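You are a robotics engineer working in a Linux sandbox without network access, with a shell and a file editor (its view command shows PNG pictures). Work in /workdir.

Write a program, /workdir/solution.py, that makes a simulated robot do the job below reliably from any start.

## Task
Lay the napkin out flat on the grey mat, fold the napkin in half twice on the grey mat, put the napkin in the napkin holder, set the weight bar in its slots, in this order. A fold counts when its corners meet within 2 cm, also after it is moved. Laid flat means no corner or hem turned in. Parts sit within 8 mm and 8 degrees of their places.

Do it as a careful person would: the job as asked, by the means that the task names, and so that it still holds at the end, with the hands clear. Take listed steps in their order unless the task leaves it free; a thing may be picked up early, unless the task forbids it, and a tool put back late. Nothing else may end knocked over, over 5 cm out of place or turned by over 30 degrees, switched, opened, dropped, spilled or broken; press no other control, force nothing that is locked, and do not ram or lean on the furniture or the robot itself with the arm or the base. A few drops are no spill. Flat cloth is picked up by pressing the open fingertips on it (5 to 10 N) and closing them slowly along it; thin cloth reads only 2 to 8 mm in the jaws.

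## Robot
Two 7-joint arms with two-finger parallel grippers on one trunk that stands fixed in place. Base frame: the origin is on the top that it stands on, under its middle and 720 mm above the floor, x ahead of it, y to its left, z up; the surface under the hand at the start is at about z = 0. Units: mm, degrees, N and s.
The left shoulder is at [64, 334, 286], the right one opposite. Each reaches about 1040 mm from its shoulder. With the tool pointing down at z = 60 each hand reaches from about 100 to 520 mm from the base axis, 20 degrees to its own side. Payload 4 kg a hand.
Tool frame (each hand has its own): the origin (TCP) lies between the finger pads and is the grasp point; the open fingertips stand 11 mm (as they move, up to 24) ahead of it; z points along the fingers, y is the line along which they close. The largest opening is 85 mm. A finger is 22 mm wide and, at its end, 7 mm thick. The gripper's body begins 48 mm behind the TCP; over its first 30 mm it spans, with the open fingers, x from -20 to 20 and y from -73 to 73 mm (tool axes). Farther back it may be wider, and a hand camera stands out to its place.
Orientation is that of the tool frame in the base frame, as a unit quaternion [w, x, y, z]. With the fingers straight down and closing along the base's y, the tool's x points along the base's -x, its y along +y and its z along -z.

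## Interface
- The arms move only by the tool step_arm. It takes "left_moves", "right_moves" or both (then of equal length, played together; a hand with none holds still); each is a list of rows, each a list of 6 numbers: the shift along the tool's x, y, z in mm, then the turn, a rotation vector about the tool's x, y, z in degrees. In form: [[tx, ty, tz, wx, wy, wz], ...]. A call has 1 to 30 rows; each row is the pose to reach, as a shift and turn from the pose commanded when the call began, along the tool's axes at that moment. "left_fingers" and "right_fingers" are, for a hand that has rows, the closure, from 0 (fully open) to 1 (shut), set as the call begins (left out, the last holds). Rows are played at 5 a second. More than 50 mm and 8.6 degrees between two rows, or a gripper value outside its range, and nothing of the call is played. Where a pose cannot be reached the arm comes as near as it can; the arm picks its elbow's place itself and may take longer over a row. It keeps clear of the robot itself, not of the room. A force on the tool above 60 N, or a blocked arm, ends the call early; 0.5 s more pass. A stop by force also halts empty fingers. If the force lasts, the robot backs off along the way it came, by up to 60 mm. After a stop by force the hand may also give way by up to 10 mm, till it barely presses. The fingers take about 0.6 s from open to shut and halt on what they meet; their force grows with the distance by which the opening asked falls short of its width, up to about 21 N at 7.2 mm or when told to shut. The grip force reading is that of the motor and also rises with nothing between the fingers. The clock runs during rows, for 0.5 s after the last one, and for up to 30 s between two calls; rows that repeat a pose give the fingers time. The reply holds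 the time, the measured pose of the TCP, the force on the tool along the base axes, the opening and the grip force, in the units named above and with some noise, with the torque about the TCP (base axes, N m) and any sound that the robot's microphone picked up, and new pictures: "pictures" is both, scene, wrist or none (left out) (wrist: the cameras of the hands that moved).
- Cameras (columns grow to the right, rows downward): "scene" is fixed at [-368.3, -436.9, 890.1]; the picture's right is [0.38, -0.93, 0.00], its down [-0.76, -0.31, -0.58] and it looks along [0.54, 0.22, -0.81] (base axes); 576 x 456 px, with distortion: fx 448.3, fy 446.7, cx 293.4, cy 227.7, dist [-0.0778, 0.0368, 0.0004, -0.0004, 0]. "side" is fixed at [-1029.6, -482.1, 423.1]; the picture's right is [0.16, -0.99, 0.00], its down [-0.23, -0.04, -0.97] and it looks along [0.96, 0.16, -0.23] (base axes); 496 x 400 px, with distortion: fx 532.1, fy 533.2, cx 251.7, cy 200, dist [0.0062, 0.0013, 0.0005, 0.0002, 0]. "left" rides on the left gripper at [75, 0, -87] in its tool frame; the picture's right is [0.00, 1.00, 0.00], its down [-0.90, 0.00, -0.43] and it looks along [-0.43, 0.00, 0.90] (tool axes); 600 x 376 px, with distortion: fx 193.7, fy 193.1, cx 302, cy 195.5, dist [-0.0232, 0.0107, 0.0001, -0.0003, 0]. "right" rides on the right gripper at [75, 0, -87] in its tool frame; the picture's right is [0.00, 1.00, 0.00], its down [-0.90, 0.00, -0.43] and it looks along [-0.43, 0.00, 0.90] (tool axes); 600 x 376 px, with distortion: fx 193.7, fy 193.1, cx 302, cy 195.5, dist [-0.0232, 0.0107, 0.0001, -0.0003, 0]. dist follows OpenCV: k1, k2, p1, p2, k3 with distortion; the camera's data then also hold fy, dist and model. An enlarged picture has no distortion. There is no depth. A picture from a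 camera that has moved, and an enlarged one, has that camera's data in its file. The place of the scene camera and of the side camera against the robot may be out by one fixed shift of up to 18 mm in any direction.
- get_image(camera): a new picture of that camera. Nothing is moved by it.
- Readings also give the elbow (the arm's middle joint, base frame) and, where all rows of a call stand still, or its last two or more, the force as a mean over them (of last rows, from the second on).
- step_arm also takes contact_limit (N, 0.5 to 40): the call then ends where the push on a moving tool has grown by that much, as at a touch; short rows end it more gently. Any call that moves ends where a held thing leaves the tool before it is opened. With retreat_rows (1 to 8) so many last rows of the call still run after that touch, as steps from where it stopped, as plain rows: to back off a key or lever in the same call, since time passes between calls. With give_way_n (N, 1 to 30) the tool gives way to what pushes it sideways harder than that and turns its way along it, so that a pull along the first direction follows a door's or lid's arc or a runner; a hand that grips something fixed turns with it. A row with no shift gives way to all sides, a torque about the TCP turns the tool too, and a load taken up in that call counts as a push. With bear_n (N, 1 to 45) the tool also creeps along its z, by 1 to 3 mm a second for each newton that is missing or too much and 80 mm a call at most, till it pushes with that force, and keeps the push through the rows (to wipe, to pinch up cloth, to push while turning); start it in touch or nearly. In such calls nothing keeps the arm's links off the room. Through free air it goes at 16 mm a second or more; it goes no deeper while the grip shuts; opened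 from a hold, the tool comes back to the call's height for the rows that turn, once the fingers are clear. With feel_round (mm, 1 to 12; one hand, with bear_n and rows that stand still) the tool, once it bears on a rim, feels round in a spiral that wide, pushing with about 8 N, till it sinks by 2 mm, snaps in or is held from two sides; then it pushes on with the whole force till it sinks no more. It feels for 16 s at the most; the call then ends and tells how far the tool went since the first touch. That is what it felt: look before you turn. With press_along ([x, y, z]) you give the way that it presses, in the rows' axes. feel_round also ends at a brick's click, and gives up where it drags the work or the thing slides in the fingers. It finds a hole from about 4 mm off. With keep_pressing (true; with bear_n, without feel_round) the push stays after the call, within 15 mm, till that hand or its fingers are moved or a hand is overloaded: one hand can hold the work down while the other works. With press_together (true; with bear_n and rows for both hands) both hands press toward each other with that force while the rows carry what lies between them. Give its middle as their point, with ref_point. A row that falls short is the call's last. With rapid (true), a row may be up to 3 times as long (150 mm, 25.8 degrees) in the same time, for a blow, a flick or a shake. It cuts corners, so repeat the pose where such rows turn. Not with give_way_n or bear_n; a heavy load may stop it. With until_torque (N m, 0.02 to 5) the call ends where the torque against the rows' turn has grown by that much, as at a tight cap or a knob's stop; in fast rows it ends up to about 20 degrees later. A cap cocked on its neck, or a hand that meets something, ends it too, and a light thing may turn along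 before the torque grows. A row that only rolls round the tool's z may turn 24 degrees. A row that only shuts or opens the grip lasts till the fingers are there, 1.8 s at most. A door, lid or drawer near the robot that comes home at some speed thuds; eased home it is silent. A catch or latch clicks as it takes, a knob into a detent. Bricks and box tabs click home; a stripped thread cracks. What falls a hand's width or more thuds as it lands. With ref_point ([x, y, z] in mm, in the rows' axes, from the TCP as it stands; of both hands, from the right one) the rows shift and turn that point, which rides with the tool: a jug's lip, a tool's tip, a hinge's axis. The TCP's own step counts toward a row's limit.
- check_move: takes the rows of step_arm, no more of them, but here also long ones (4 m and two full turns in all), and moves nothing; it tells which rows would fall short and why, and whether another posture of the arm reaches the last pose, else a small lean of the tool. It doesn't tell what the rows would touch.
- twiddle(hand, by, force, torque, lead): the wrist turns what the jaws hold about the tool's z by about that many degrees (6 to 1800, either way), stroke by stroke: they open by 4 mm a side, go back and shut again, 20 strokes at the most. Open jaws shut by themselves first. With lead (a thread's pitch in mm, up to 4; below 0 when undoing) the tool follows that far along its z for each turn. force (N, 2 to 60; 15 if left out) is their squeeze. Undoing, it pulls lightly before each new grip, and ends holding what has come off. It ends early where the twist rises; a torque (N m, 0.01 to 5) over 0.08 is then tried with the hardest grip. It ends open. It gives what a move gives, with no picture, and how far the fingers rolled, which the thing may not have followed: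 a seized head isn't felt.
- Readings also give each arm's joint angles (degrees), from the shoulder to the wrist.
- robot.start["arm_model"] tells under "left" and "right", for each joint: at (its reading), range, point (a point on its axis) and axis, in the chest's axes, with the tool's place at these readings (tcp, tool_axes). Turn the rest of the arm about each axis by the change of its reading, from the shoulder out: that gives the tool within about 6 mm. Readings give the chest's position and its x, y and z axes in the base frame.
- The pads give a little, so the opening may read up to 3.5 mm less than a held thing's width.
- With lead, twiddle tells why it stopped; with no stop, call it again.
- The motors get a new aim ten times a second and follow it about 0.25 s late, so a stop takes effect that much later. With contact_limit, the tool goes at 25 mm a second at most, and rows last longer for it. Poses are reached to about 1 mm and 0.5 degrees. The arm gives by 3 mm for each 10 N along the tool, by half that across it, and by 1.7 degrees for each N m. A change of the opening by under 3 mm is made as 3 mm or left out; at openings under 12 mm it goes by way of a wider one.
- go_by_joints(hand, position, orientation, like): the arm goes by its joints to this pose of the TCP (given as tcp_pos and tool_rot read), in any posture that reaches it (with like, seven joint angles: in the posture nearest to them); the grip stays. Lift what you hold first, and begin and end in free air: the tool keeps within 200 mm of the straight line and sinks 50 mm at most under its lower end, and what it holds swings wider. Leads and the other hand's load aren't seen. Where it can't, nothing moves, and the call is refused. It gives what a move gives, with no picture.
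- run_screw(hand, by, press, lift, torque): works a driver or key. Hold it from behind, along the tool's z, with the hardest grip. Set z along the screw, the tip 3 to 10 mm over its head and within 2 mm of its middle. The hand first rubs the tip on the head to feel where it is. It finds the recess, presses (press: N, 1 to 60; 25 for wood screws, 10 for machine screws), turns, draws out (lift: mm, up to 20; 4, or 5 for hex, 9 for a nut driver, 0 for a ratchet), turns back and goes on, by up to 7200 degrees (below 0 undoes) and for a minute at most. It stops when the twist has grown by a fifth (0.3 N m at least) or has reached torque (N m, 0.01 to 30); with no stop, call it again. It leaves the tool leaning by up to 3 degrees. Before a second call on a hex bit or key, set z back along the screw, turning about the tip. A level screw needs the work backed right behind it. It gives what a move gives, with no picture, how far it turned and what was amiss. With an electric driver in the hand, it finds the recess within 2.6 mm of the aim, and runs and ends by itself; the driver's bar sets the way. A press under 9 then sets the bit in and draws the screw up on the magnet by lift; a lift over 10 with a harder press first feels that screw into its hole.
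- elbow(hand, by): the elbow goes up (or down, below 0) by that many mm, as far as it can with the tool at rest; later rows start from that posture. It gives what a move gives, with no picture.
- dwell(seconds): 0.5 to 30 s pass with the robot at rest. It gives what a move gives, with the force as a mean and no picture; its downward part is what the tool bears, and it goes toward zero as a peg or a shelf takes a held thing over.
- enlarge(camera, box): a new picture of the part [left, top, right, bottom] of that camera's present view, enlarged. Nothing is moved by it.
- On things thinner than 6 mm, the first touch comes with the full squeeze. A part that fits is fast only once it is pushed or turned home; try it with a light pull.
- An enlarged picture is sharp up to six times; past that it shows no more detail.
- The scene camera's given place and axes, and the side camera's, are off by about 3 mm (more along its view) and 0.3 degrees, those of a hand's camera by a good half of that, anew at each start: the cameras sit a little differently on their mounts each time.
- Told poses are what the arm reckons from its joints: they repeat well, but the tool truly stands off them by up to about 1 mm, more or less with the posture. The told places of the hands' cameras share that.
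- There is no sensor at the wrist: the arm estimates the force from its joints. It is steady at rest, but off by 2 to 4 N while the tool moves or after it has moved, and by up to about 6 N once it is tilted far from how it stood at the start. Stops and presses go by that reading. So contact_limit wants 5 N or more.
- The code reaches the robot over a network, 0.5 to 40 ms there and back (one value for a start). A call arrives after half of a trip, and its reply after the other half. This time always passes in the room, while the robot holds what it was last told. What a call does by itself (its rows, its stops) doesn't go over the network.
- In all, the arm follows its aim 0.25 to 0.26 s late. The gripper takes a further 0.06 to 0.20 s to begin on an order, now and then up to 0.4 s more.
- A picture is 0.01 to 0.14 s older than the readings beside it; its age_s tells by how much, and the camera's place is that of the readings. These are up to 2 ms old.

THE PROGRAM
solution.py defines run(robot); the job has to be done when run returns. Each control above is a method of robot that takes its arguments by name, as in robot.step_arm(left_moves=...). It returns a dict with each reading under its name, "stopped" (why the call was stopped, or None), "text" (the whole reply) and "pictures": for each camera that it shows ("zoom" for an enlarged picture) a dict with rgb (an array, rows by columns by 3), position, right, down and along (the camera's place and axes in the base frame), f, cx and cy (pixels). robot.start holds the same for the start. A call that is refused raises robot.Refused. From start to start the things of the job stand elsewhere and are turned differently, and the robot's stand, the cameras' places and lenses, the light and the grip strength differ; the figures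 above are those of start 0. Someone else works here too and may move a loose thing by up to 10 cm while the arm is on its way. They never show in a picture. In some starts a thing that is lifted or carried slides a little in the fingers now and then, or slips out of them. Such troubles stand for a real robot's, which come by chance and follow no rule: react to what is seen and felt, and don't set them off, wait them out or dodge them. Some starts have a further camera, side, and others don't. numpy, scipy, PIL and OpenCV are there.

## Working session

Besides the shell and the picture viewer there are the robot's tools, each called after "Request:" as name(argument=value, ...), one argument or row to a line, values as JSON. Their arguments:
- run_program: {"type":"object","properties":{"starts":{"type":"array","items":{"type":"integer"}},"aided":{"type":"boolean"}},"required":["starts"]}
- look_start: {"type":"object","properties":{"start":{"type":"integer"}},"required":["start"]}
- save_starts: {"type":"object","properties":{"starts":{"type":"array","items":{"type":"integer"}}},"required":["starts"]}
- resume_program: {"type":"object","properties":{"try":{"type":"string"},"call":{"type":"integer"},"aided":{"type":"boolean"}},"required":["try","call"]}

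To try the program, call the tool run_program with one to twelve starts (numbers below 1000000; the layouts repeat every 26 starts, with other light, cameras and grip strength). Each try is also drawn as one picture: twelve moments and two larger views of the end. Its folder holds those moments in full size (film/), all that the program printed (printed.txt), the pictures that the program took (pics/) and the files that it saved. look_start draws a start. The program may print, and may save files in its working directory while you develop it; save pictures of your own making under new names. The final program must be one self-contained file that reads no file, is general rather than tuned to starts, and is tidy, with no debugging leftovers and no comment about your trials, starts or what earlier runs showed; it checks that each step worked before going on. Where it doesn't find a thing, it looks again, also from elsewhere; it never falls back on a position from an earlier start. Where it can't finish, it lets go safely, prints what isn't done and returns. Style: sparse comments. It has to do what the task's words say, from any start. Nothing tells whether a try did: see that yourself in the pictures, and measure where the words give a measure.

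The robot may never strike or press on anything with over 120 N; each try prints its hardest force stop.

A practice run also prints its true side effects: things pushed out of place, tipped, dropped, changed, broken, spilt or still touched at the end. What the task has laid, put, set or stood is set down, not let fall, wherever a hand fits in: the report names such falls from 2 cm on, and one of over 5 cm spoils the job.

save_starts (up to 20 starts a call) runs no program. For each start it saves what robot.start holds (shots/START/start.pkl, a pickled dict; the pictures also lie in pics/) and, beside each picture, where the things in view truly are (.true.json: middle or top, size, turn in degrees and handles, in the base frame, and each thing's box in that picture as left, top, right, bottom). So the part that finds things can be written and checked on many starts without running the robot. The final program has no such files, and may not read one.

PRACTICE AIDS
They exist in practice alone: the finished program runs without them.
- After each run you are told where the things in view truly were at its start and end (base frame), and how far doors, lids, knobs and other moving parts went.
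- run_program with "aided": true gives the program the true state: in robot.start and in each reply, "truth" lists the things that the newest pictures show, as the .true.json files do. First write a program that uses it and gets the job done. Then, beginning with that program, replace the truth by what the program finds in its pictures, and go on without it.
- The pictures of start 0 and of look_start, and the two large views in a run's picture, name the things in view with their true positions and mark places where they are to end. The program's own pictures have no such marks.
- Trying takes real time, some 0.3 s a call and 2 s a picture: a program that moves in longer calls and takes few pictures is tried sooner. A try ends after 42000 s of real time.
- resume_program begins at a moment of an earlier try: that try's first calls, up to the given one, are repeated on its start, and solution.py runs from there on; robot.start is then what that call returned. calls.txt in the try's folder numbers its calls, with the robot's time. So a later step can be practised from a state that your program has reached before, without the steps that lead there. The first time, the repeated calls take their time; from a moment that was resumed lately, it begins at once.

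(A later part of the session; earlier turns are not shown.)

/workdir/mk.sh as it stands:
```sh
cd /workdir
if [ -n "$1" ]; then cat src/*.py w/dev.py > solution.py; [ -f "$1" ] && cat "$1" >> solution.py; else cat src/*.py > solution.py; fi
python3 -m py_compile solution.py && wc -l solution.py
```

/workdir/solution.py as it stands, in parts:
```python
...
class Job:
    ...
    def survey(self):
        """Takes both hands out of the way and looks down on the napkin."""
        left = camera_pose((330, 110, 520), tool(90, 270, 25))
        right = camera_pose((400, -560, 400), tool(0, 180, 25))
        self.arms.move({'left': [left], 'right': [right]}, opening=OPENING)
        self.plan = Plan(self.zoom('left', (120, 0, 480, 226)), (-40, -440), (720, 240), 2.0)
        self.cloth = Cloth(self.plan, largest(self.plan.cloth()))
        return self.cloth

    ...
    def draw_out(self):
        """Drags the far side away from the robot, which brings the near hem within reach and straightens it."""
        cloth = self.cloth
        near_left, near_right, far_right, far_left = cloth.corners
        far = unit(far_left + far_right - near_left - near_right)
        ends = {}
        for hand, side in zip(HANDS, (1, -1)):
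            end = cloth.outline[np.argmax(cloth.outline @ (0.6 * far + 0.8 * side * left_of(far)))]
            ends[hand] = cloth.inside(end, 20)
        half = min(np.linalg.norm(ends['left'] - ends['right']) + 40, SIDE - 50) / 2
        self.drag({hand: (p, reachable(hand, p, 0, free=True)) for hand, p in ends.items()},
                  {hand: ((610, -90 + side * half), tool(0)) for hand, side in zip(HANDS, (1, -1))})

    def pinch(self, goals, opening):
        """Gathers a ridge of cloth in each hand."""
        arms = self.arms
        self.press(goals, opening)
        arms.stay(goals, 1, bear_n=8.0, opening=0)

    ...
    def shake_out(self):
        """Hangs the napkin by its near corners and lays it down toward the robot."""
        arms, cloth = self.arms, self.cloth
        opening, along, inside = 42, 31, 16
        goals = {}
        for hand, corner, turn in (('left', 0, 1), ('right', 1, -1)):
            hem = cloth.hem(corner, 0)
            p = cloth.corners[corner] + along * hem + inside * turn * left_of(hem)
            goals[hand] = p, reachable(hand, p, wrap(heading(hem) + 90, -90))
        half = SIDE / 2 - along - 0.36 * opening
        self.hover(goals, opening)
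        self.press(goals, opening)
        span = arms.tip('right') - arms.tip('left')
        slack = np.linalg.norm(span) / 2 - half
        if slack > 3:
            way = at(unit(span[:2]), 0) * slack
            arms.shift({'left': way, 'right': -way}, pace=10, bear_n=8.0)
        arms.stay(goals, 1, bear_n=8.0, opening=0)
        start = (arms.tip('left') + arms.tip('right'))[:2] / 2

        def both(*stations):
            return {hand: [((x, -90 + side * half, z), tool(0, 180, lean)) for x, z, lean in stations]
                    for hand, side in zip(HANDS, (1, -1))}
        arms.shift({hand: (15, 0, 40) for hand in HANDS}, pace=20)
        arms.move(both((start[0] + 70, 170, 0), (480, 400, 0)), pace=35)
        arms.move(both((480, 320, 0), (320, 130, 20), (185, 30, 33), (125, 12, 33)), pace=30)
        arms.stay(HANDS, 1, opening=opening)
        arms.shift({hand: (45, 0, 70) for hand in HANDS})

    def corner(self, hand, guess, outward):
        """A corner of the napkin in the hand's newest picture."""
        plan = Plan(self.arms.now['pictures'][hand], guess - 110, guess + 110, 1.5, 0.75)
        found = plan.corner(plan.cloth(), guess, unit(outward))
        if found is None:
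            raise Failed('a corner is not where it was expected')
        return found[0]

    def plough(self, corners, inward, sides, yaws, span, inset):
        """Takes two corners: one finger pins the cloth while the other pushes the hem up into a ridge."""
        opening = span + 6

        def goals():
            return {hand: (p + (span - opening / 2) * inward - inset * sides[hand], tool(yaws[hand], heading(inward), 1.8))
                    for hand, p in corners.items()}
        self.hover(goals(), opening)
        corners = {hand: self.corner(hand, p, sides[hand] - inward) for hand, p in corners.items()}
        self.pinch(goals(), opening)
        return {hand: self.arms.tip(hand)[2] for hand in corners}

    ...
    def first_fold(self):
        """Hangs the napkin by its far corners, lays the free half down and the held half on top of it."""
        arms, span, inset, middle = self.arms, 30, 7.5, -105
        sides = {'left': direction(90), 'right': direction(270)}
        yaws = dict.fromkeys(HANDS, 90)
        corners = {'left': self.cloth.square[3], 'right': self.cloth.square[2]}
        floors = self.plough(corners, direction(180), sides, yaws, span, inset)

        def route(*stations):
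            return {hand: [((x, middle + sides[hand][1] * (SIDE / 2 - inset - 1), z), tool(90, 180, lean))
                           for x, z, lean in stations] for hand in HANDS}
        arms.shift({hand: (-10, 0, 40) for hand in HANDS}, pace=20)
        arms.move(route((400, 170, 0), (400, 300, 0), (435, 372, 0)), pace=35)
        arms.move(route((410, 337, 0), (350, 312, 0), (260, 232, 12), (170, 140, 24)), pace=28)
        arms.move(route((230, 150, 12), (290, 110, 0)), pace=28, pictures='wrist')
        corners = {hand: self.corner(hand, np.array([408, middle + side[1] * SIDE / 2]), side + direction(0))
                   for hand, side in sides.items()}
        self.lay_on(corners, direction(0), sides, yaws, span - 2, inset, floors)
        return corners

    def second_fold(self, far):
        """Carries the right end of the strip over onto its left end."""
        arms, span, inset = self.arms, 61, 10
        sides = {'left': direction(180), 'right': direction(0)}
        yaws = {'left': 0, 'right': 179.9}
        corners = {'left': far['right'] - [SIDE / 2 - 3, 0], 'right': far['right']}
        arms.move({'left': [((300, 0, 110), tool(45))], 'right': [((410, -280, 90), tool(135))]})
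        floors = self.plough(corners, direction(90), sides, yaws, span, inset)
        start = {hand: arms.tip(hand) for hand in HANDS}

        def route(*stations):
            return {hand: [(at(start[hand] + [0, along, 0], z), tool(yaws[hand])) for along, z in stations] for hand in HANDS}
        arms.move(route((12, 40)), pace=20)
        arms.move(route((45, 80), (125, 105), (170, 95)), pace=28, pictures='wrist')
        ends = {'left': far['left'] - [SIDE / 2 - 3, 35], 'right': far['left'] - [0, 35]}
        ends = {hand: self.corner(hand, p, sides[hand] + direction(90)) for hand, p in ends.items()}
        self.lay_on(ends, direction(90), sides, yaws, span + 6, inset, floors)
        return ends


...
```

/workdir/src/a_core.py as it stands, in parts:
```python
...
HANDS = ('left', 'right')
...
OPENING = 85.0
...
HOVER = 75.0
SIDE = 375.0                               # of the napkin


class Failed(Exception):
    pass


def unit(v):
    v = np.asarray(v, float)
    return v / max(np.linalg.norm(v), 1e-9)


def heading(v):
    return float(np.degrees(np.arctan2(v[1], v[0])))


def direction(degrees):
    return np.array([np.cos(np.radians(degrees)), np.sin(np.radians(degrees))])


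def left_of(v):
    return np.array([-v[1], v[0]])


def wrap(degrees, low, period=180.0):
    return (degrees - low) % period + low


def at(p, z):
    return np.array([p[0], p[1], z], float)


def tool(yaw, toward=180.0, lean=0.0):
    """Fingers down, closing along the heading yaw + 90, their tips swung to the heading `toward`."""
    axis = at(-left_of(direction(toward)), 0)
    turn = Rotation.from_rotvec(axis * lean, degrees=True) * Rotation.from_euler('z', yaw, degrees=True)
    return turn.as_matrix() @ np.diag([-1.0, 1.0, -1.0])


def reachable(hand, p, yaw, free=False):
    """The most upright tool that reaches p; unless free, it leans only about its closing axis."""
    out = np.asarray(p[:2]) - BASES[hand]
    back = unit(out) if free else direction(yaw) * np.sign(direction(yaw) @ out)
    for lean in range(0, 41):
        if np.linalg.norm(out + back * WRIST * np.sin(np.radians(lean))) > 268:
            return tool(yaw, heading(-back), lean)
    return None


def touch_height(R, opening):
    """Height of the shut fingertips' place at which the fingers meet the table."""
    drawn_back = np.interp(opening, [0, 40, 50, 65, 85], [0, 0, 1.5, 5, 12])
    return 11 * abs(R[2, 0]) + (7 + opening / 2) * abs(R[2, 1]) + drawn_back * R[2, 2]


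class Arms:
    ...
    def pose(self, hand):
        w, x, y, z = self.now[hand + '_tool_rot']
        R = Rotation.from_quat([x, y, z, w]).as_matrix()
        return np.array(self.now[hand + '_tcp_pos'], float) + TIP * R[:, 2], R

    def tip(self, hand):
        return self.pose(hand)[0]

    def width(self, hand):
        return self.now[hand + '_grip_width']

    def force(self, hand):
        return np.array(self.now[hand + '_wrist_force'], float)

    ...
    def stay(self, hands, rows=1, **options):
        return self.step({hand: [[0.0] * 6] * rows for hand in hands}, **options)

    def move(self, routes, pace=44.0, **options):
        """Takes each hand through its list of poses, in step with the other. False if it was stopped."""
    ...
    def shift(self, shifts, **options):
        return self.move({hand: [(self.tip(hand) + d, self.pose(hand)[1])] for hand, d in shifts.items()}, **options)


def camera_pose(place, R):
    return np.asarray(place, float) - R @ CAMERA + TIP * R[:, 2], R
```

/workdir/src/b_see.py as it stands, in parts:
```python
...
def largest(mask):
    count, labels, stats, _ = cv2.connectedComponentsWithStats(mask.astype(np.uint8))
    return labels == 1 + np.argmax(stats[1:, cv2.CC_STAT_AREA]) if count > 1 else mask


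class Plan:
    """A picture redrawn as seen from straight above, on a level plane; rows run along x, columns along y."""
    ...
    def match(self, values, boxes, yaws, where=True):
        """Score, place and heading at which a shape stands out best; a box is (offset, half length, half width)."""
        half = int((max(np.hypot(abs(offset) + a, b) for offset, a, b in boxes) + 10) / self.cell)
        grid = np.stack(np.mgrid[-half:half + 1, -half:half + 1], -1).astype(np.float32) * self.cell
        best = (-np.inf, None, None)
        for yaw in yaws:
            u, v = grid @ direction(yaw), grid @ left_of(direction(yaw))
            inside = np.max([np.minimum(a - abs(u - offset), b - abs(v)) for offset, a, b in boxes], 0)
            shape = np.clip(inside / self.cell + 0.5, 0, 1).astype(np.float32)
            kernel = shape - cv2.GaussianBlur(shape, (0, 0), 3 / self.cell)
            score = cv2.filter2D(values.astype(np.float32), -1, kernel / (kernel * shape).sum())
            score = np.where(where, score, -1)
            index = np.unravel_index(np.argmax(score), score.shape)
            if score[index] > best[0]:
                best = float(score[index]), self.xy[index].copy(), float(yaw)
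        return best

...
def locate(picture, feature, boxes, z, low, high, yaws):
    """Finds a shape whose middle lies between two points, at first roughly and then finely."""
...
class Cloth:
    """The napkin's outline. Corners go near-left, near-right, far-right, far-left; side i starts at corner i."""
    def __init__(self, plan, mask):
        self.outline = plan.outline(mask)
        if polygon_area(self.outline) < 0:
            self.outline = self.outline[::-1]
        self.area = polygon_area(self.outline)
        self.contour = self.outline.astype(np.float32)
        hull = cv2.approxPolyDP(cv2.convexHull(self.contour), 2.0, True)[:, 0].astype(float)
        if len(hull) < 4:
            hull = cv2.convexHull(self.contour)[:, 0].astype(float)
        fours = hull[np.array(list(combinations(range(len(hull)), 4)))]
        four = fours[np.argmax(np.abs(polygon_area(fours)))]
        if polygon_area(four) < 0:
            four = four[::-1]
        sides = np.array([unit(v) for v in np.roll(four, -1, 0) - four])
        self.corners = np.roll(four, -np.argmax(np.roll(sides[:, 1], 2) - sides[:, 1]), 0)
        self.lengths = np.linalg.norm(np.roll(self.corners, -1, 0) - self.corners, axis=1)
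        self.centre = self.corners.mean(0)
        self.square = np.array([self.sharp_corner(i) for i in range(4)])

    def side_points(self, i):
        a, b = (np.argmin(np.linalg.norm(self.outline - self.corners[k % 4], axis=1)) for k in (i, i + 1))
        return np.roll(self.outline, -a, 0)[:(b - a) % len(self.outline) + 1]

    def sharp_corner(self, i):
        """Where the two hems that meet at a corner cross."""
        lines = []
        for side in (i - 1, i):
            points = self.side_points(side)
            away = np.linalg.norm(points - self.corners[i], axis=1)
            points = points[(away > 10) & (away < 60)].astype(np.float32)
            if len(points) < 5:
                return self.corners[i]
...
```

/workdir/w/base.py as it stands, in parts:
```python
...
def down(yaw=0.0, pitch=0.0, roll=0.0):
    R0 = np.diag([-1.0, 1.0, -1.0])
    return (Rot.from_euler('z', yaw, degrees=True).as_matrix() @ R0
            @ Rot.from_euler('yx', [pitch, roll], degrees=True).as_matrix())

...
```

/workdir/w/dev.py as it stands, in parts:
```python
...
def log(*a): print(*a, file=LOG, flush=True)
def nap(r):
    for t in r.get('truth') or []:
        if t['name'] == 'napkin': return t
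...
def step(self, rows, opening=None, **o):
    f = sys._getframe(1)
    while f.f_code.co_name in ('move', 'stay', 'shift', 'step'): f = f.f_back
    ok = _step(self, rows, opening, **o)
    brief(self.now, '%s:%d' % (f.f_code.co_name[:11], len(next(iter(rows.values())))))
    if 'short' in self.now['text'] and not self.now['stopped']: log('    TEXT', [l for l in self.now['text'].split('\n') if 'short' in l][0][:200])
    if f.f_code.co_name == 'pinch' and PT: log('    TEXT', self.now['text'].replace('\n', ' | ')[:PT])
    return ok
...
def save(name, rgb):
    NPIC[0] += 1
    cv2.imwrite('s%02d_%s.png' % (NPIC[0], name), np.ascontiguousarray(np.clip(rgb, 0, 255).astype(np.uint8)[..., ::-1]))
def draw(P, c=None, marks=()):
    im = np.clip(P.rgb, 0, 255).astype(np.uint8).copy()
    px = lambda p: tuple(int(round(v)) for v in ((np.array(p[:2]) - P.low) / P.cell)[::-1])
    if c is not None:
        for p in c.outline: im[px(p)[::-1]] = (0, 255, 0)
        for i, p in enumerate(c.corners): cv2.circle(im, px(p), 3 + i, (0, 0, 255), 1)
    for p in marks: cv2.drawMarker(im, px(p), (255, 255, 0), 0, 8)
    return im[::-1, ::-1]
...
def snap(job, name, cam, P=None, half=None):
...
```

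View /workdir/w/m0.png

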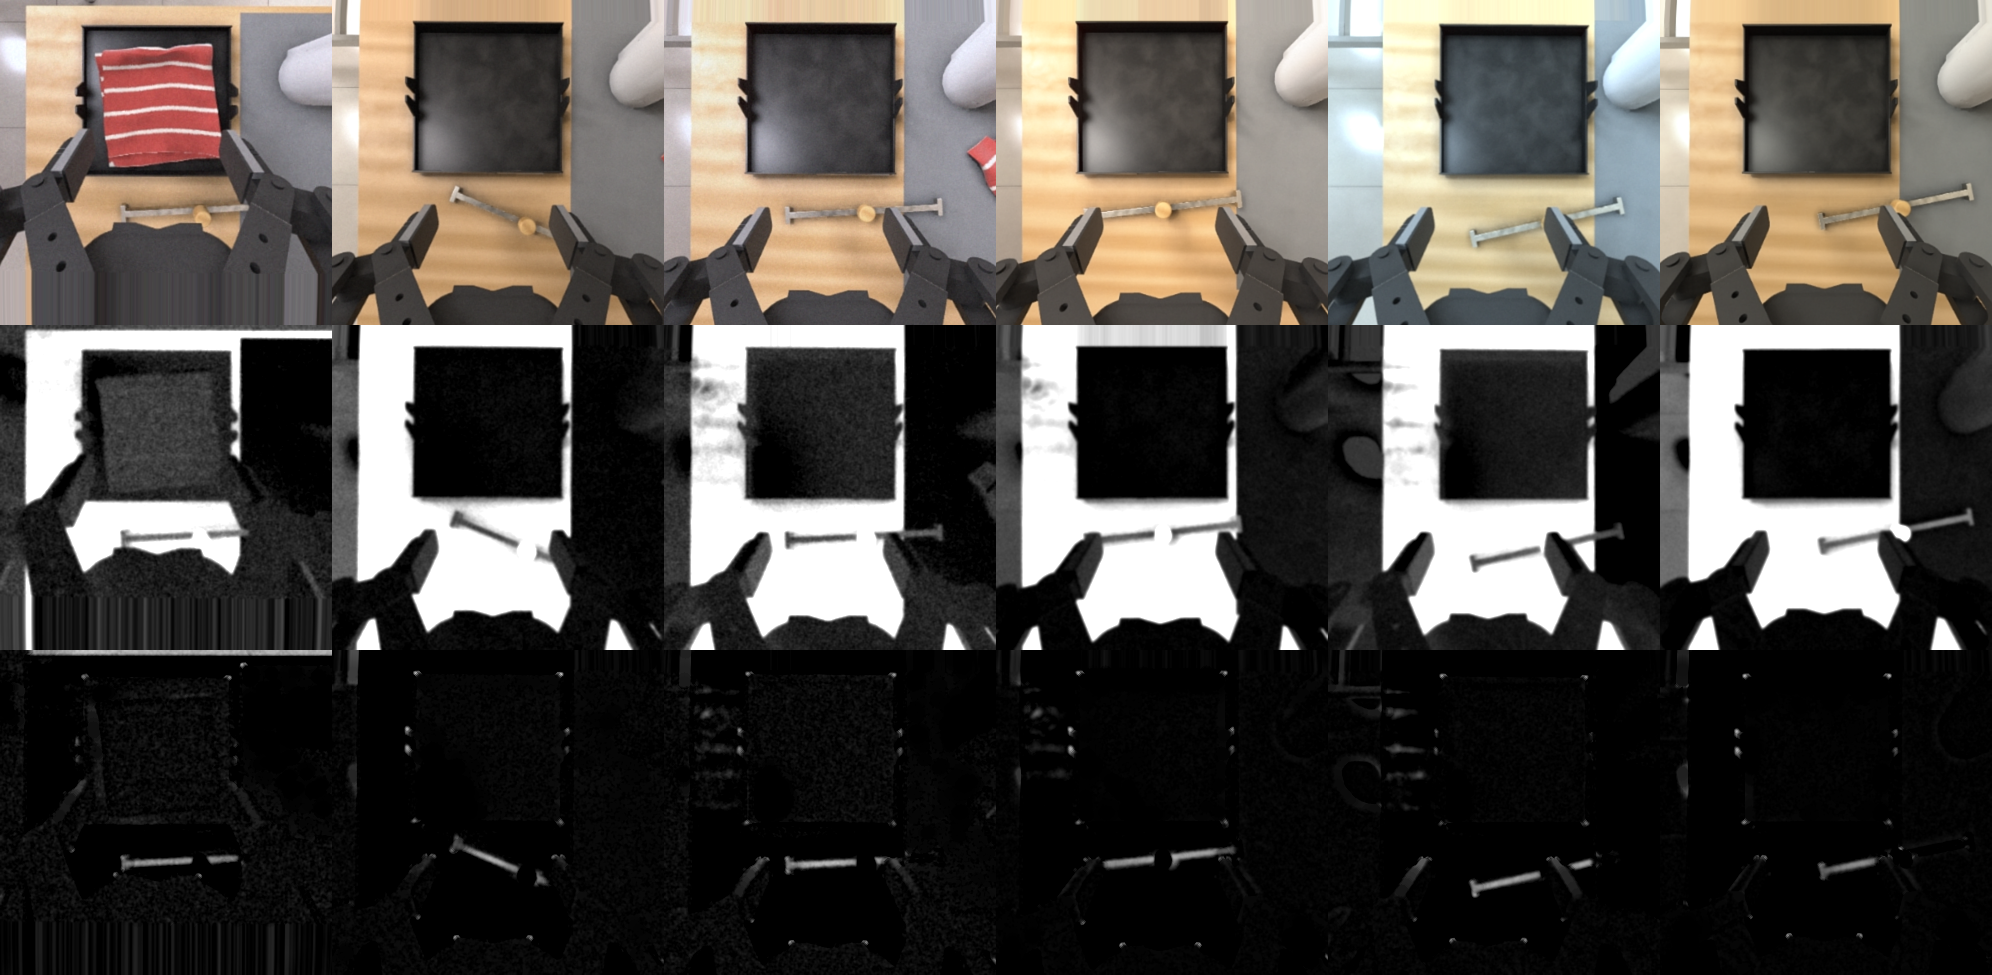

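```bash
cd /workdir && sed -i 's|(0, 0), 3 / self.cell)|(0, 0), 5 / self.cell)|' src/b_see.py && cat > w/t_match.py <<'EOF'
import sys,glob,pickle,time,json; sys.path.insert(0,'w')
exec(open('src/a_core.py').read()+open('src/b_see.py').read())
BAR=[(-68,54,5),(68,54,5),(-124.7,3.3,14),(124.7,3.3,14)]
def f(r): return '%.2f %s %.2f'%(r[0],r[1].round(1),r[2])
K=pickle.load(open('runs/061_start12/keep.pkl','rb'))
for k in 'h','hz':
    for half,z in ((116,20),(117,20),(118,20),(119,20)):
        print(k,half,z,f(locate(K[k],solid,[(0,half,half)],z,(0,-720),(250,-440),range(-12,13,2))))
for fn in sorted(glob.glob('runs/014_start*/keep.pkl')):
    K=pickle.load(open(fn,'rb')); print(fn)
    for p in K['h']['pictures']['right'],K['zh']['pictures']['zoom']:
        print('  ',f(locate(p,solid,[(0,117.5,117.5)],20,(0,-720),(250,-440),range(-12,13,2))),'| bar',f(locate(p,slender,BAR,10,(230,-800),(450,-300),range(46,135,2))))
    t=time.time()
    print('   mat',f(locate(K['a']['pictures']['left'],solid,[(0,230,260)],0,(60,-330),(320,-30),range(-6,7,2))),'|',f(locate(K['zl']['pictures']['zoom'],solid,[(0,230,260)],0,(60,-330),(320,-30),range(-6,7,2))),time.time()-t)
EOF
python3 w/t_match.py
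```

```text
h 116 20 0.45 [  99.7 -580.3] 0.00
h 117 20 0.49 [ 100.5 -581.1] -0.50
h 118 20 0.51 [ 100.4 -580.8] -0.25
h 119 20 0.48 [ 100.4 -581.2] -0.50
hz 116 20 0.38 [  98.5 -580.3] 0.00
hz 117 20 0.39 [  99.7 -580.3] -0.25
hz 118 20 0.38 [ 100.4 -580. ] -0.25
hz 119 20 0.35 [ 101.2 -580.8] -0.25
runs/014_start0/keep.pkl
   0.58 [  97.9 -580.9] 0.00 | bar 0.20 [ 297.9 -519.7] 67.50
   0.65 [  97.9 -580.1] 0.00 | bar 0.02 [ 243.9 -756.9] 87.25
   mat 0.31 [ 184.7 -181.3] 0.25 | 0.37 [ 183.5 -180.1] 0.25 2.836977481842041
runs/014_start12/keep.pkl
   0.55 [  99.9 -580.1] 0.00 | bar 0.23 [ 278.3 -508.9] 93.00
   0.59 [  99.9 -579.3] 0.00 | bar 0.01 [ 232.3 -336.9] 87.75
   mat 0.41 [ 180.7 -182.5] 0.25 | 0.49 [ 180.7 -180.5] 0.25 2.6852264404296875
runs/014_start2/keep.pkl
   0.60 [  97.9 -580.9] 0.00 | bar 0.27 [ 272.3 -563.3] 96.50
   0.64 [  97.1 -580.9] 0.00 | bar 0.02 [ 228.7 -336.1] 88.25
   mat 0.34 [ 179.5 -181.3] -0.25 | 0.42 [ 178.7 -180.1] -0.25 2.6874237060546875
runs/014_start5/keep.pkl
   0.50 [ 101.9 -535.3] 0.00 | bar 0.25 [ 295.9 -476.5] 102.50
   0.55 [ 101.9 -534.9] 0.00 | bar 0.01 [ 231.1 -723.7] 102.25
   mat 0.39 [ 181.9 -135.3] -0.25 | 0.47 [ 181.5 -134.1] -0.25 2.715578556060791
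runs/014_start7/keep.pkl
   0.56 [ 101.1 -578.1] 0.00 | bar 0.13 [ 272.7 -448.1] 99.50
   0.61 [ 101.1 -578.1] 0.00 | bar 0.01 [ 235.9 -315.7] 94.50
   mat 0.34 [ 181.5 -180.5] -0.25 | 0.40 [ 180.7 -179.3] -0.25 2.6144630908966064
runs/014_start9/keep.pkl
   0.43 [  97.9 -582.1] 0.00 | bar 0.18 [ 272.7 -534.9] 91.00
   0.47 [  98.7 -582.1] 0.00 | bar 0.02 [ 241.1 -788.1] 90.50
   mat 0.38 [ 183.9 -181.3] -0.25 | 0.48 [ 183.5 -180.1] -0.25 2.6560003757476807
```

```bash
cd /workdir && cp src/c_job.py w/c_job_old.py && python3 - <<'EOF'
s=open('src/a_core.py').read()
s=s.replace('''SIDE = 375.0                               # of the napkin
''','''
SIDE = 375.0                               # of the napkin
MAT = [(0, 230, 260)]                      # shapes seen from above, as boxes: offset, half length, half width
HOLDER = [(0, 117.5, 117.5)]
BAR = [(-68, 54, 5), (68, 54, 5), (-124.7, 3.3, 14), (124.7, 3.3, 14)]
BAR_END = [(0, 3.3, 14)]
KNOB = [(0, 11, 11)]
RIM, POSTS = 20.0, 42.0                    # heights of the holder
''')
s=s.replace('''def reachable(hand''','''def slanted(yaw=0.0):
    """The tool leaning so that its camera looks straight down."""
    return tool(yaw, yaw + 180, 25)


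def reachable(hand''')
open('src/a_core.py','w').write(s)
s=open('src/b_see.py').read()
s=s.replace('''        self.square = np.array([self.sharp_corner(i) for i in range(4)])
''','''        self.square = np.array([self.sharp_corner(i) for i in range(4)])
        near_left, near_right, far_right, far_left = self.square
        self.far = unit(far_left + far_right - near_left - near_right - left_of(far_left + near_left - far_right - near_right))

    def measures(self, width, depth, slack, fill):
        """Whether the outline is a rectangle of about that size."""
        diagonals = np.linalg.norm(self.corners[:2] - self.corners[2:], axis=1)
        return (np.all(np.abs(self.lengths - [width, depth] * 2) < slack) and np.ptp(diagonals) < 2 * slack
                and self.area > fill * width * depth)

    def middle(self):
        moments = cv2.moments(self.contour)
        return np.array([moments['m10'], moments['m01']]) / moments['m00']
''')
open('src/b_see.py','w').write(s)
EOF
cat > src/c_job.py <<'EOF'
class Hands(Arms):
    """What the fingers can do with cloth. Goals map a hand to (place on the table, rotation matrix)."""

    def hover(self, goals, opening=None, height=HOVER):
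        self.move({hand: [(at(p, height), R)] for hand, (p, R) in goals.items()}, opening=opening, pictures='wrist')

    def rise(self, hands, height=HOVER, **options):
        self.move({hand: [(at(self.tip(hand), height), self.pose(hand)[1])] for hand in hands}, **options)

    def press(self, goals, opening, force=8.0, level=0.0):
        """Sets the fingertips down; gives the height at which each hand found the cloth."""
        self.move({hand: [(at(p, level + z + touch_height(R, opening)), R) for z in (25, 1.5)]
                   for hand, (p, R) in goals.items()}, pace=25)
        for _ in range(5):
            self.stay(goals, 2, bear_n=force)
            if all(-self.force(hand) @ self.pose(hand)[1][:, 2] > force - 2.5 for hand in goals):
                break
        return {hand: self.tip(hand)[2] - touch_height(R, opening) for hand, (_, R) in goals.items()}

    def glide(self, goals, opening, floors, **options):
        self.move({hand: [(at(p, floors[hand] + touch_height(R, opening)), R)] for hand, (p, R) in goals.items()},
                  opening=opening, **options)

    def drag(self, starts, ends, opening=0, level=0.0, pace=20):
        """Presses on the cloth and slides it."""
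        self.glide(ends, opening, self.press(starts, opening, level=level), pace=pace)
        self.shift({hand: -70 * self.pose(hand)[1][:, 2] for hand in ends})

    def pinch(self, goals, opening):
        """Gathers a ridge of cloth in each hand."""
        self.press(goals, opening)
        self.stay(goals, 1, bear_n=8.0, opening=0)
        self.check_grip(goals)

    def check_grip(self, hands):
        if any(self.width(hand) < 1.3 for hand in hands):
            raise Failed('the napkin is not in the fingers')

    def one_finger(self, posts, way, yaws, openings, gap, level=0.0):
        """One finger of each hand stands at its post, pressing, while the other moves just above the table."""
        def goals(opening):
            lean = np.degrees(np.arcsin(gap / (opening + 7)))
            return {hand: (p + opening / 2 * way, tool(yaws[hand], heading(way), lean)) for hand, p in posts.items()}
        self.move({hand: [(at(p, 45), R)] for hand, (p, R) in goals(openings[0]).items()}, opening=openings[0])
        floors = self.press(goals(openings[0]), openings[0], 7.0, level)
        for opening in openings[1:]:
            self.glide(goals(opening), opening, floors)

    def corner(self, hand, guess, outward, level=0.0):
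        """A corner of the napkin in the hand's newest picture."""
        plan = Plan(self.now['pictures'][hand], guess - 110, guess + 110, level + 1.5, 0.75)
        found = plan.corner(plan.cloth(), guess, unit(outward))
        if found is None:
            raise Failed('a corner of the napkin is not where it was expected')
        return found[0]


class Edge:
    """The side of the napkin that the hands work on: its outward direction, and each hand's end and yaw."""

    def __init__(self, out, sides, yaws):
        self.out, self.sides, self.yaws = out, sides, yaws

    def goals(self, corners, ahead, inset, lean=0.0):
        return {hand: (p + ahead * self.out - inset * self.sides[hand], tool(self.yaws[hand], heading(-self.out), lean))
                for hand, p in corners.items()}

    def corners(self, hands, guesses, level=0.0):
        return {hand: hands.corner(hand, p, self.out + self.sides[hand], level) for hand, p in guesses.items()}


class Job:
    def __init__(self, robot):
        self.robot = robot
        self.hands = Hands(robot)
        self.cloth = self.mat = self.holder = None

    # Looking

    def look(self, place, R=slanted(), **options):
        self.hands.move({'right': [camera_pose(place, R)]}, pictures='wrist', **options)
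        return self.hands.now['pictures']['right']

    def survey(self):
        """Takes both hands out of the way and looks down on the napkin."""
        hands = self.hands
        routes = {'left': [camera_pose((330, 110, 520), tool(90, 270, 25))], 'right': [camera_pose((400, -560, 400), slanted())]}
        if np.linalg.norm(hands.tip('left') - hands.tip('right')) < 260:
            for hand, away in (('left', (0, 130, 100)), ('right', (0, -160, 60))):
                routes[hand].insert(0, (hands.tip(hand) + away, hands.pose(hand)[1]))
        hands.move(routes, opening=OPENING)
        picture = self.robot.enlarge(camera='left', box=[120, 0, 480, 226])['pictures']['zoom']
        if self.mat is None:
            self.mat = locate(picture, solid, MAT, 0, (60, -330), (320, -30), range(-6, 7, 2))[1]
        self.plan = Plan(picture, (-40, -440), (720, 240), 2.0)
        self.cloth = Cloth(self.plan, largest(self.plan.cloth()))
        return self.cloth

    def find_holder(self):
        low, high = (-20, -760), (330, -420)
        for place in ((170, -570, 400), (120, -640, 450), (240, -520, 450)):
            score, centre, yaw = locate(self.look(place, opening=0), solid, HOLDER, RIM, low, high, range(-20, 21, 2))
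            if score > 0.3:
                self.holder = locate(self.look(at(centre, 300)), solid, HOLDER, RIM, centre - 12, centre + 12, [yaw])[1:]
                return
        raise Failed('the napkin holder was not found')

    # Laying flat

    def draw_out(self):
        """Drags the far side away from the robot, which brings the near hem within reach and straightens it."""
        cloth, ends = self.cloth, {}
        for hand, side in zip(HANDS, (1, -1)):
            end = cloth.outline[np.argmax(cloth.outline @ (0.6 * cloth.far + 0.8 * side * left_of(cloth.far)))]
            ends[hand] = cloth.inside(end, 20)
        half = min(np.linalg.norm(ends['left'] - ends['right']) + 40, SIDE - 50) / 2
        starts = {hand: (p, reachable(hand, p, 0, free=True)) for hand, p in ends.items()}
        self.hands.hover(starts, 0)
        self.hands.drag(starts, {hand: ((610, -90 + side * half), tool(0)) for hand, side in zip(HANDS, (1, -1))})

    def shake_out(self):
        """Hangs the napkin by its near corners and lays it down toward the robot."""
        hands, cloth = self.hands, self.cloth
        opening, along, inside = 42, 31, 16
        goals = {}
        for hand, corner, turn in (('left', 0, 1), ('right', 1, -1)):
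            hem = cloth.hem(corner, 0)
            p = cloth.corners[corner] + along * hem + inside * turn * left_of(hem)
            goals[hand] = p, reachable(hand, p, wrap(heading(hem) + 90, -90))
        half = SIDE / 2 - along - 0.36 * opening
        hands.hover(goals, opening)
        hands.press(goals, opening)
        span = hands.tip('right') - hands.tip('left')
        slack = np.linalg.norm(span) / 2 - half
        if slack > 3:
            way = at(unit(span[:2]), 0) * slack
            hands.shift({'left': way, 'right': -way}, pace=10, bear_n=8.0)
        hands.stay(goals, 1, bear_n=8.0, opening=0)
        hands.check_grip(HANDS)
        start = (hands.tip('left') + hands.tip('right'))[:2] / 2

        def route(*stations):
            return {hand: [((x, -90 + side * half, z), tool(0, 180, lean)) for x, z, lean in stations]
                    for hand, side in zip(HANDS, (1, -1))}
        hands.shift({hand: (15, 0, 40) for hand in HANDS}, pace=20)
        hands.check_grip(HANDS)
        hands.move(route((start[0] + 70, 170, 0), (480, 400, 0)), pace=35)
        hands.move(route((480, 320, 0), (320, 130, 20), (185, 30, 33), (125, 12, 33)), pace=30)
        hands.stay(HANDS, 1, opening=opening)
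        hands.shift({hand: (45, 0, 70) for hand in HANDS})

    def slide_home(self):
        """Draws the open napkin onto the mat, as near to the robot's feet as it fits."""
        cloth, hands = self.cloth, self.hands
        far, near_right = direction(-3), np.array([36.0, -277.0])
        targets = {'left': near_right + SIDE * left_of(far), 'right': near_right}
        tools = {'left': tool(0, 180, 25), 'right': tool(0, 222, 34)}
        starts, ends = {}, {}
        for hand, corner, side in (('left', 0, -1), ('right', 1, 1)):
            starts[hand] = cloth.square[corner] + 32 * cloth.far + 32 * side * left_of(cloth.far), tools[hand]
            ends[hand] = targets[hand] + 32 * far + 32 * side * left_of(far), tools[hand]
        hands.hover(starts, 0)
        hands.drag(starts, ends, pace=15)

    # Folding

    def plough(self, edge, corners, span, inset):
        """Takes two corners: one finger pins the cloth while the other pushes the hem up into a ridge."""
        hands, opening = self.hands, span + 6
        hands.hover(edge.goals(corners, opening / 2 - span, inset, 1.8), opening)
        hands.pinch(edge.goals(edge.corners(hands, corners), opening / 2 - span, inset, 1.8), opening)

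    def lay_on(self, edge, corners, short, inset):
        """Lets the held ridges go short of two corners, strokes them flat and tucks them up to the hem below."""
        hands = self.hands
        drops = {hand: p - short[hand] * edge.out for hand, p in corners.items()}
        hands.move({hand: [(at(p - 40 * edge.out, 52), R), (at(p, 16), R)]
                    for hand, (p, R) in edge.goals(drops, 0, inset).items()}, pace=22)
        hands.check_grip(HANDS)
        hands.stay(HANDS, 1, opening=OPENING)
        hands.rise(HANDS, 45)
        posts = {hand: p for hand, (p, _) in edge.goals(drops, -42, inset).items()}
        hands.one_finger(posts, edge.out, edge.yaws, (20, 40, 58, 72, OPENING), 3.5)
        hands.rise(HANDS, 45)
        self.tuck(edge, corners)

    def tuck(self, edge, corners, level=0.0):
        """Slides the top layer up to a finger that stands just outside the hems."""
        hands = self.hands
        hands.hover(edge.goals(corners, -10, 13), 22)
        corners = edge.corners(hands, corners, level + 2)
        posts = {hand: p for hand, (p, _) in edge.goals(corners, 1.5, 13).items()}
        hands.one_finger(posts, -edge.out, edge.yaws, (22, 14, 7), 2.5, level)
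        hands.rise(corners, 30 + level)
        hands.move({hand: [(at(p, 30 + level), R)] for hand, (p, R) in edge.goals(corners, -5, 7).items()}, opening=0)
        hands.press(edge.goals(corners, -5, 7), 0, level=level + 2)
        hands.rise(corners)

    def first_fold(self):
        """Hangs the napkin by its far corners, lays the free half down and the held half on top of it."""
        hands, span, inset, middle = self.hands, 30, 7.5, -107
        far = self.cloth.far
        edge = Edge(far, {'left': left_of(far), 'right': -left_of(far)}, dict.fromkeys(HANDS, heading(far) + 90))
        self.plough(edge, {'left': self.cloth.square[3], 'right': self.cloth.square[2]}, span, inset)
        edge = Edge(direction(0), {'left': direction(90), 'right': direction(270)}, dict.fromkeys(HANDS, 90))
        hem = self.mat[0] + MAT[0][1] - 4

        def route(*stations):
            return {hand: [((hem + x, middle + side[1] * (SIDE / 2 - inset - 1), z), tool(90, 180, lean))
                           for x, z, lean in stations] for hand, side in edge.sides.items()}
        hands.shift({hand: (-10, 0, 40) for hand in HANDS}, pace=20)
        hands.check_grip(HANDS)
        hands.move(route((-8, 170, 0), (-8, 300, 0), (27, 372, 0)), pace=35)
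        hands.move(route((2, 337, 0), (-58, 312, 0), (-148, 232, 12), (-238, 140, 24)), pace=28)
        hands.move(route((-178, 150, 12), (-118, 110, 0)), pace=28, pictures='wrist')
        corners = edge.corners(hands, {hand: np.array([hem, middle]) + side * SIDE / 2 for hand, side in edge.sides.items()})
        self.lay_on(edge, corners, dict.fromkeys(HANDS, span + 3), inset)

    def second_fold(self):
        """Carries the right end of the strip over onto its left end."""
        hands, span, inset = self.hands, 61, 10
        near_left, near_right, far_right, far_left = self.cloth.square
        onward = unit(far_left + near_left - far_right - near_right)
        turn = heading(onward) - 90
        sides, yaws = {'left': left_of(onward), 'right': -left_of(onward)}, {'left': turn, 'right': turn + 180}
        hands.move({'left': [((300, 0, 130), tool(45))], 'right': [((430, -330, 130), tool(110))]})
        self.plough(Edge(-onward, sides, yaws), {'left': near_right, 'right': far_right}, span, inset)
        start = {hand: hands.tip(hand) for hand in HANDS}

        def route(*stations):
            return {hand: [(at(start[hand][:2] + along * onward, z), tool(yaws[hand])) for along, z in stations]
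                    for hand in HANDS}
        hands.move(route((12, 40)), pace=20)
        hands.check_grip(HANDS)
        hands.move(route((45, 80), (125, 105), (170, 95)), pace=28, pictures='wrist')
        edge = Edge(onward, sides, yaws)
        corners = edge.corners(hands, {'left': near_left - 28 * onward, 'right': far_left - 28 * onward})
        self.lay_on(edge, corners, {'left': span + 20, 'right': span + 9}, inset)

    # Putting away

    def put_away(self):
        """Takes the napkin by the middle of its last fold and trails it over the holder's rim."""
        hands, cloth, bite, opening = self.hands, self.cloth, 22, 31
        self.find_holder()
        centre, yaw = self.holder
        inward = left_of(cloth.far)
        hands.move({'right': [((380, -400, 200), tool(90))]})
        hands.hover({'right': (cloth.centre - 80 * inward, tool(heading(inward) + 90))}, opening, 110)
        plan = Plan(hands.now['pictures']['right'], cloth.centre - 170, cloth.centre + 170, 10.0, 1.0)
        outline = plan.outline(largest(plan.cloth())) - cloth.centre
        fold = cloth.centre + inward * (outline[np.abs(outline @ cloth.far) < 10] @ inward).min()
        grip = fold + (bite - opening / 2) * inward
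        hands.pinch({'right': (grip, tool(heading(inward) + 90, heading(inward), 3))}, opening)
        R = tool(heading(inward) + 90)
        hands.move({'right': [(at(grip - 10 * inward, 50), R), (at(grip - 70 * inward, 90), R)]}, pace=25)
        hands.check_grip(['right'])

        def route(*stations):
            places = [centre + x * direction(yaw) + y * left_of(direction(yaw)) for x, y, _, _ in stations]
            return {'right': [(at(p, z), reachable('right', p, yaw + turn)) for p, (_, _, z, turn) in zip(places, stations)]}
        hands.move(route((240, 180, 90, 180), (238, 70, 90, 160), (205, -5, 90, 125)), pace=35)
        hands.move(route((140, -24, 90, 95), (70, -12, 85, 87), (-10, -2, 60, 90), (-70, 0, 26, 90)), pace=28)
        hands.check_grip(['right'])
        hands.stay(['right'], 1, opening=50)
        hands.rise(['right'], 110)

    def napkin_in_holder(self):
        centre, _ = self.holder
        picture = self.look(at(centre + [25, 0], 330), opening=0)
        self.plan = Plan(picture, centre - 170, centre + 170, 12.0, 1.0)
        return Cloth(self.plan, largest(self.plan.cloth()))

    def tidy(self):
        """Evens the napkin's corners and slides it to the middle of the holder."""
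        hands = self.hands
        centre, yaw = self.holder
        cloth = self.napkin_in_holder()
        edge = Edge(cloth.far, {'right': -left_of(cloth.far)}, {'right': heading(cloth.far) + 90})
        self.tuck(edge, {'right': cloth.square[2]}, 4.0)
        for _ in range(3):
            cloth = self.napkin_in_holder()
            middle, turn = cloth.middle(), heading(cloth.far)
            if np.linalg.norm(middle - centre) < 3.5 and abs(turn - yaw) < 4:
                return
            start = {'right': (middle, slanted(turn))}
            hands.hover(start, OPENING)
            hands.drag(start, {'right': (centre, slanted(yaw))}, OPENING, 7.0, 8)

    def find_bar(self):
        for place in ((330, -560, 380), (400, -640, 450), (330, -420, 450)):
            score, centre, yaw = locate(self.look(place, opening=0), slender, BAR, 10, (170, -800), (480, -300), range(0, 180, 2))
            if score > 0.08:
                return centre, yaw
        raise Failed('the weight bar was not found')

    def sight_bar(self, centre, yaw, z, reach):
        picture = self.hands.now['pictures']['right']
        score, centre, yaw = locate(picture, slender, BAR, z, centre - reach, centre + reach, yaw + np.arange(-8, 9, 2))
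        if score < 0.08:
            raise Failed('the weight bar is not where it was expected')
        return centre, yaw

    def set_bar(self):
        hands = self.hands

        def grasp(p, along, bottom):
            R = slanted(along - 90)
            return at(p, bottom + 24) + 9 * R[:, 2], R
        centre, along = self.find_bar()
        hands.move({'right': [grasp(centre + 20 * direction(along - 90), along, 65)]}, opening=50, pictures='wrist')
        centre, along = self.sight_bar(centre, along, 10, 40)
        hands.move({'right': [grasp(centre, along, 35), grasp(centre, along, 0)]}, pace=20)
        hands.stay(['right'], 1, opening=0)
        hands.move({'right': [grasp(centre, along, 20)]}, pace=15, pictures='wrist')
        if not 17 < hands.width('right') < 28:
            raise Failed('the weight bar is not in the fingers')
        seen, turned = self.sight_bar(centre, along, 30, 10)
        slots, yaw = self.holder
        aim = yaw + 90 + along - turned
        place = slots + Rotation.from_euler('z', aim - along, degrees=True).apply(at(centre - seen, 0))[:2]
        hands.move({'right': [grasp(centre, along, POSTS + 8), grasp(place, aim, POSTS + 8)]}, pace=25)
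        hands.move({'right': [grasp(place, aim, RIM - 4)]}, pace=6, contact_limit=6.0)
        hands.stay(['right'], 1, opening=50)
        hands.move({'right': [grasp(place, aim, 110)]})

    def bar_in_slots(self):
        centre, yaw = self.holder
        for side in (1, -1):
            end = centre + side * 124.7 * direction(yaw + 90)
            score, seen, _ = locate(self.look(at(end, 300), opening=0), solid, BAR_END, RIM + 8, end - 8, end + 8, [yaw + 90])
            if score < 0.15 or abs((seen - end) @ direction(yaw)) > 4:
                return False
        return True


def run(robot):
    job = Job(robot)
    folds = None
    for _ in range(12):
        cloth = job.survey()
        if folds == 2 and cloth.measures(SIDE / 2, SIDE / 2, 25, 0.85):
            job.put_away()
            job.tidy()
            job.set_bar()
            print('bar in slots', job.bar_in_slots())
            return
        if folds == 1 and cloth.measures(SIDE, SIDE / 2, 20, 0.9):
            job.second_fold()
            folds = 2
        elif folds:
            print('fold failed')
            return
        elif not cloth.measures(SIDE, SIDE, 16, 0.955):
            if cloth.corners[:2, 0].mean() < 200:
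                job.draw_out()
            else:
                job.shake_out()
        elif cloth.centre[0] > 245:
            job.slide_home()
        else:
            job.first_fold()
            folds = 1
EOF
cat >> w/dev.py <<'EOF'
_locate = locate
def locate(picture, feature, boxes, z, low, high, yaws):
    r = _locate(picture, feature, boxes, z, low, high, yaws)
    name = [k for k in ('MAT', 'HOLDER', 'BAR', 'BAR_END', 'KNOB') if globals()[k] is boxes][0]
    log('   LOCATE %s z%.0f score %.2f %s %.2f' % (name, z, r[0], r[1].round(1), r[2]))
    if name != 'MAT' and PICS_LOCATE:
        s = 40 if name in ('BAR_END', 'KNOB') else 170
        P = Plan(picture, r[1] - s, r[1] + s, z, s / 170)
        u = direction(r[2])
        save(name, draw(P, None, [r[1] + (o + i * a) * u + j * b * left_of(u) for o, a, b in boxes for i in (1, -1) for j in (1, -1)]))
    return r
PICS_LOCATE = True
_nih = Job.napkin_in_holder
def nih(self):
    c = _nih(self); t = nap(self.hands.now)
    log('   TRAY middle', c.middle().round(1), 'turn %.1f' % heading(c.far), 'len', c.lengths.round().tolist(), 'truth', t and t['centre'])
    save('tray', draw(self.plan, c)); return c
Job.napkin_in_holder = nih
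EOF
sed -i "s/while f.f_code.co_name in ('move', 'stay', 'shift', 'step')/while f.f_code.co_name in ('move', 'stay', 'shift', 'step', 'glide')/" w/dev.py
cat > w/e1.py <<'EOF'
def run(robot):
    job=Job(robot)
    job.hands.move({'right':[((200,-600,200),tool(45))]})
    job.find_holder()
    job.tidy()
    job.set_bar()
    log(job.bar_in_slots())
    snap(job,'end','scene',(100,-580,10),200)
    log([t for t in job.hands.now['truth'] if 'bar' in t['name']])
EOF
sh mk.sh w/e1.py
```

```text
815 solution.py
```

Request:
resume_program(
  try="054_start12",
  call=112,
  aided=true,
)

```text
start 12: the program ran to its end; ended at 201 s after 43 calls; force stops 0; side effects: none; picture: runs/062_start12/film.png
truly, at the start (base frame, mm): napkin middle [193.0, -150.0, 11.0], its own corners [[129.0, 37.0, 1.0], [25.0, -216.0, 1.0], [153.0, -303.0, 2.0], [294.0, -48.0, 3.0]], 53% lying open; grey mat top [182.0, -180.0, 0.0], turned -90.0 degrees; napkin holder top [100.0, -580.0, 4.0], turned -90.0 degrees; weight bar middle [278.0, -510.0, 17.0], turned 93.0 degrees; napkin holder middle [100.0, -580.0, 21.0], turned -90.0 degrees
truly, at the end (base frame, mm): napkin middle [105.0, -579.0, 8.0], its own corners [[209.0, -657.0, 5.0], [178.0, -671.0, 14.0], [201.0, -654.0, 7.0], [206.0, -655.0, 6.0]], 26% lying open; grey mat top [182.0, -180.0, 0.0], turned -90.0 degrees; napkin holder top [100.0, -580.0, 4.0], turned -90.0 degrees; weight bar middle [100.0, -581.0, 35.0], turned 90.0 degrees; napkin holder middle [100.0, -580.0, 21.0], turned -90.0 degrees
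```

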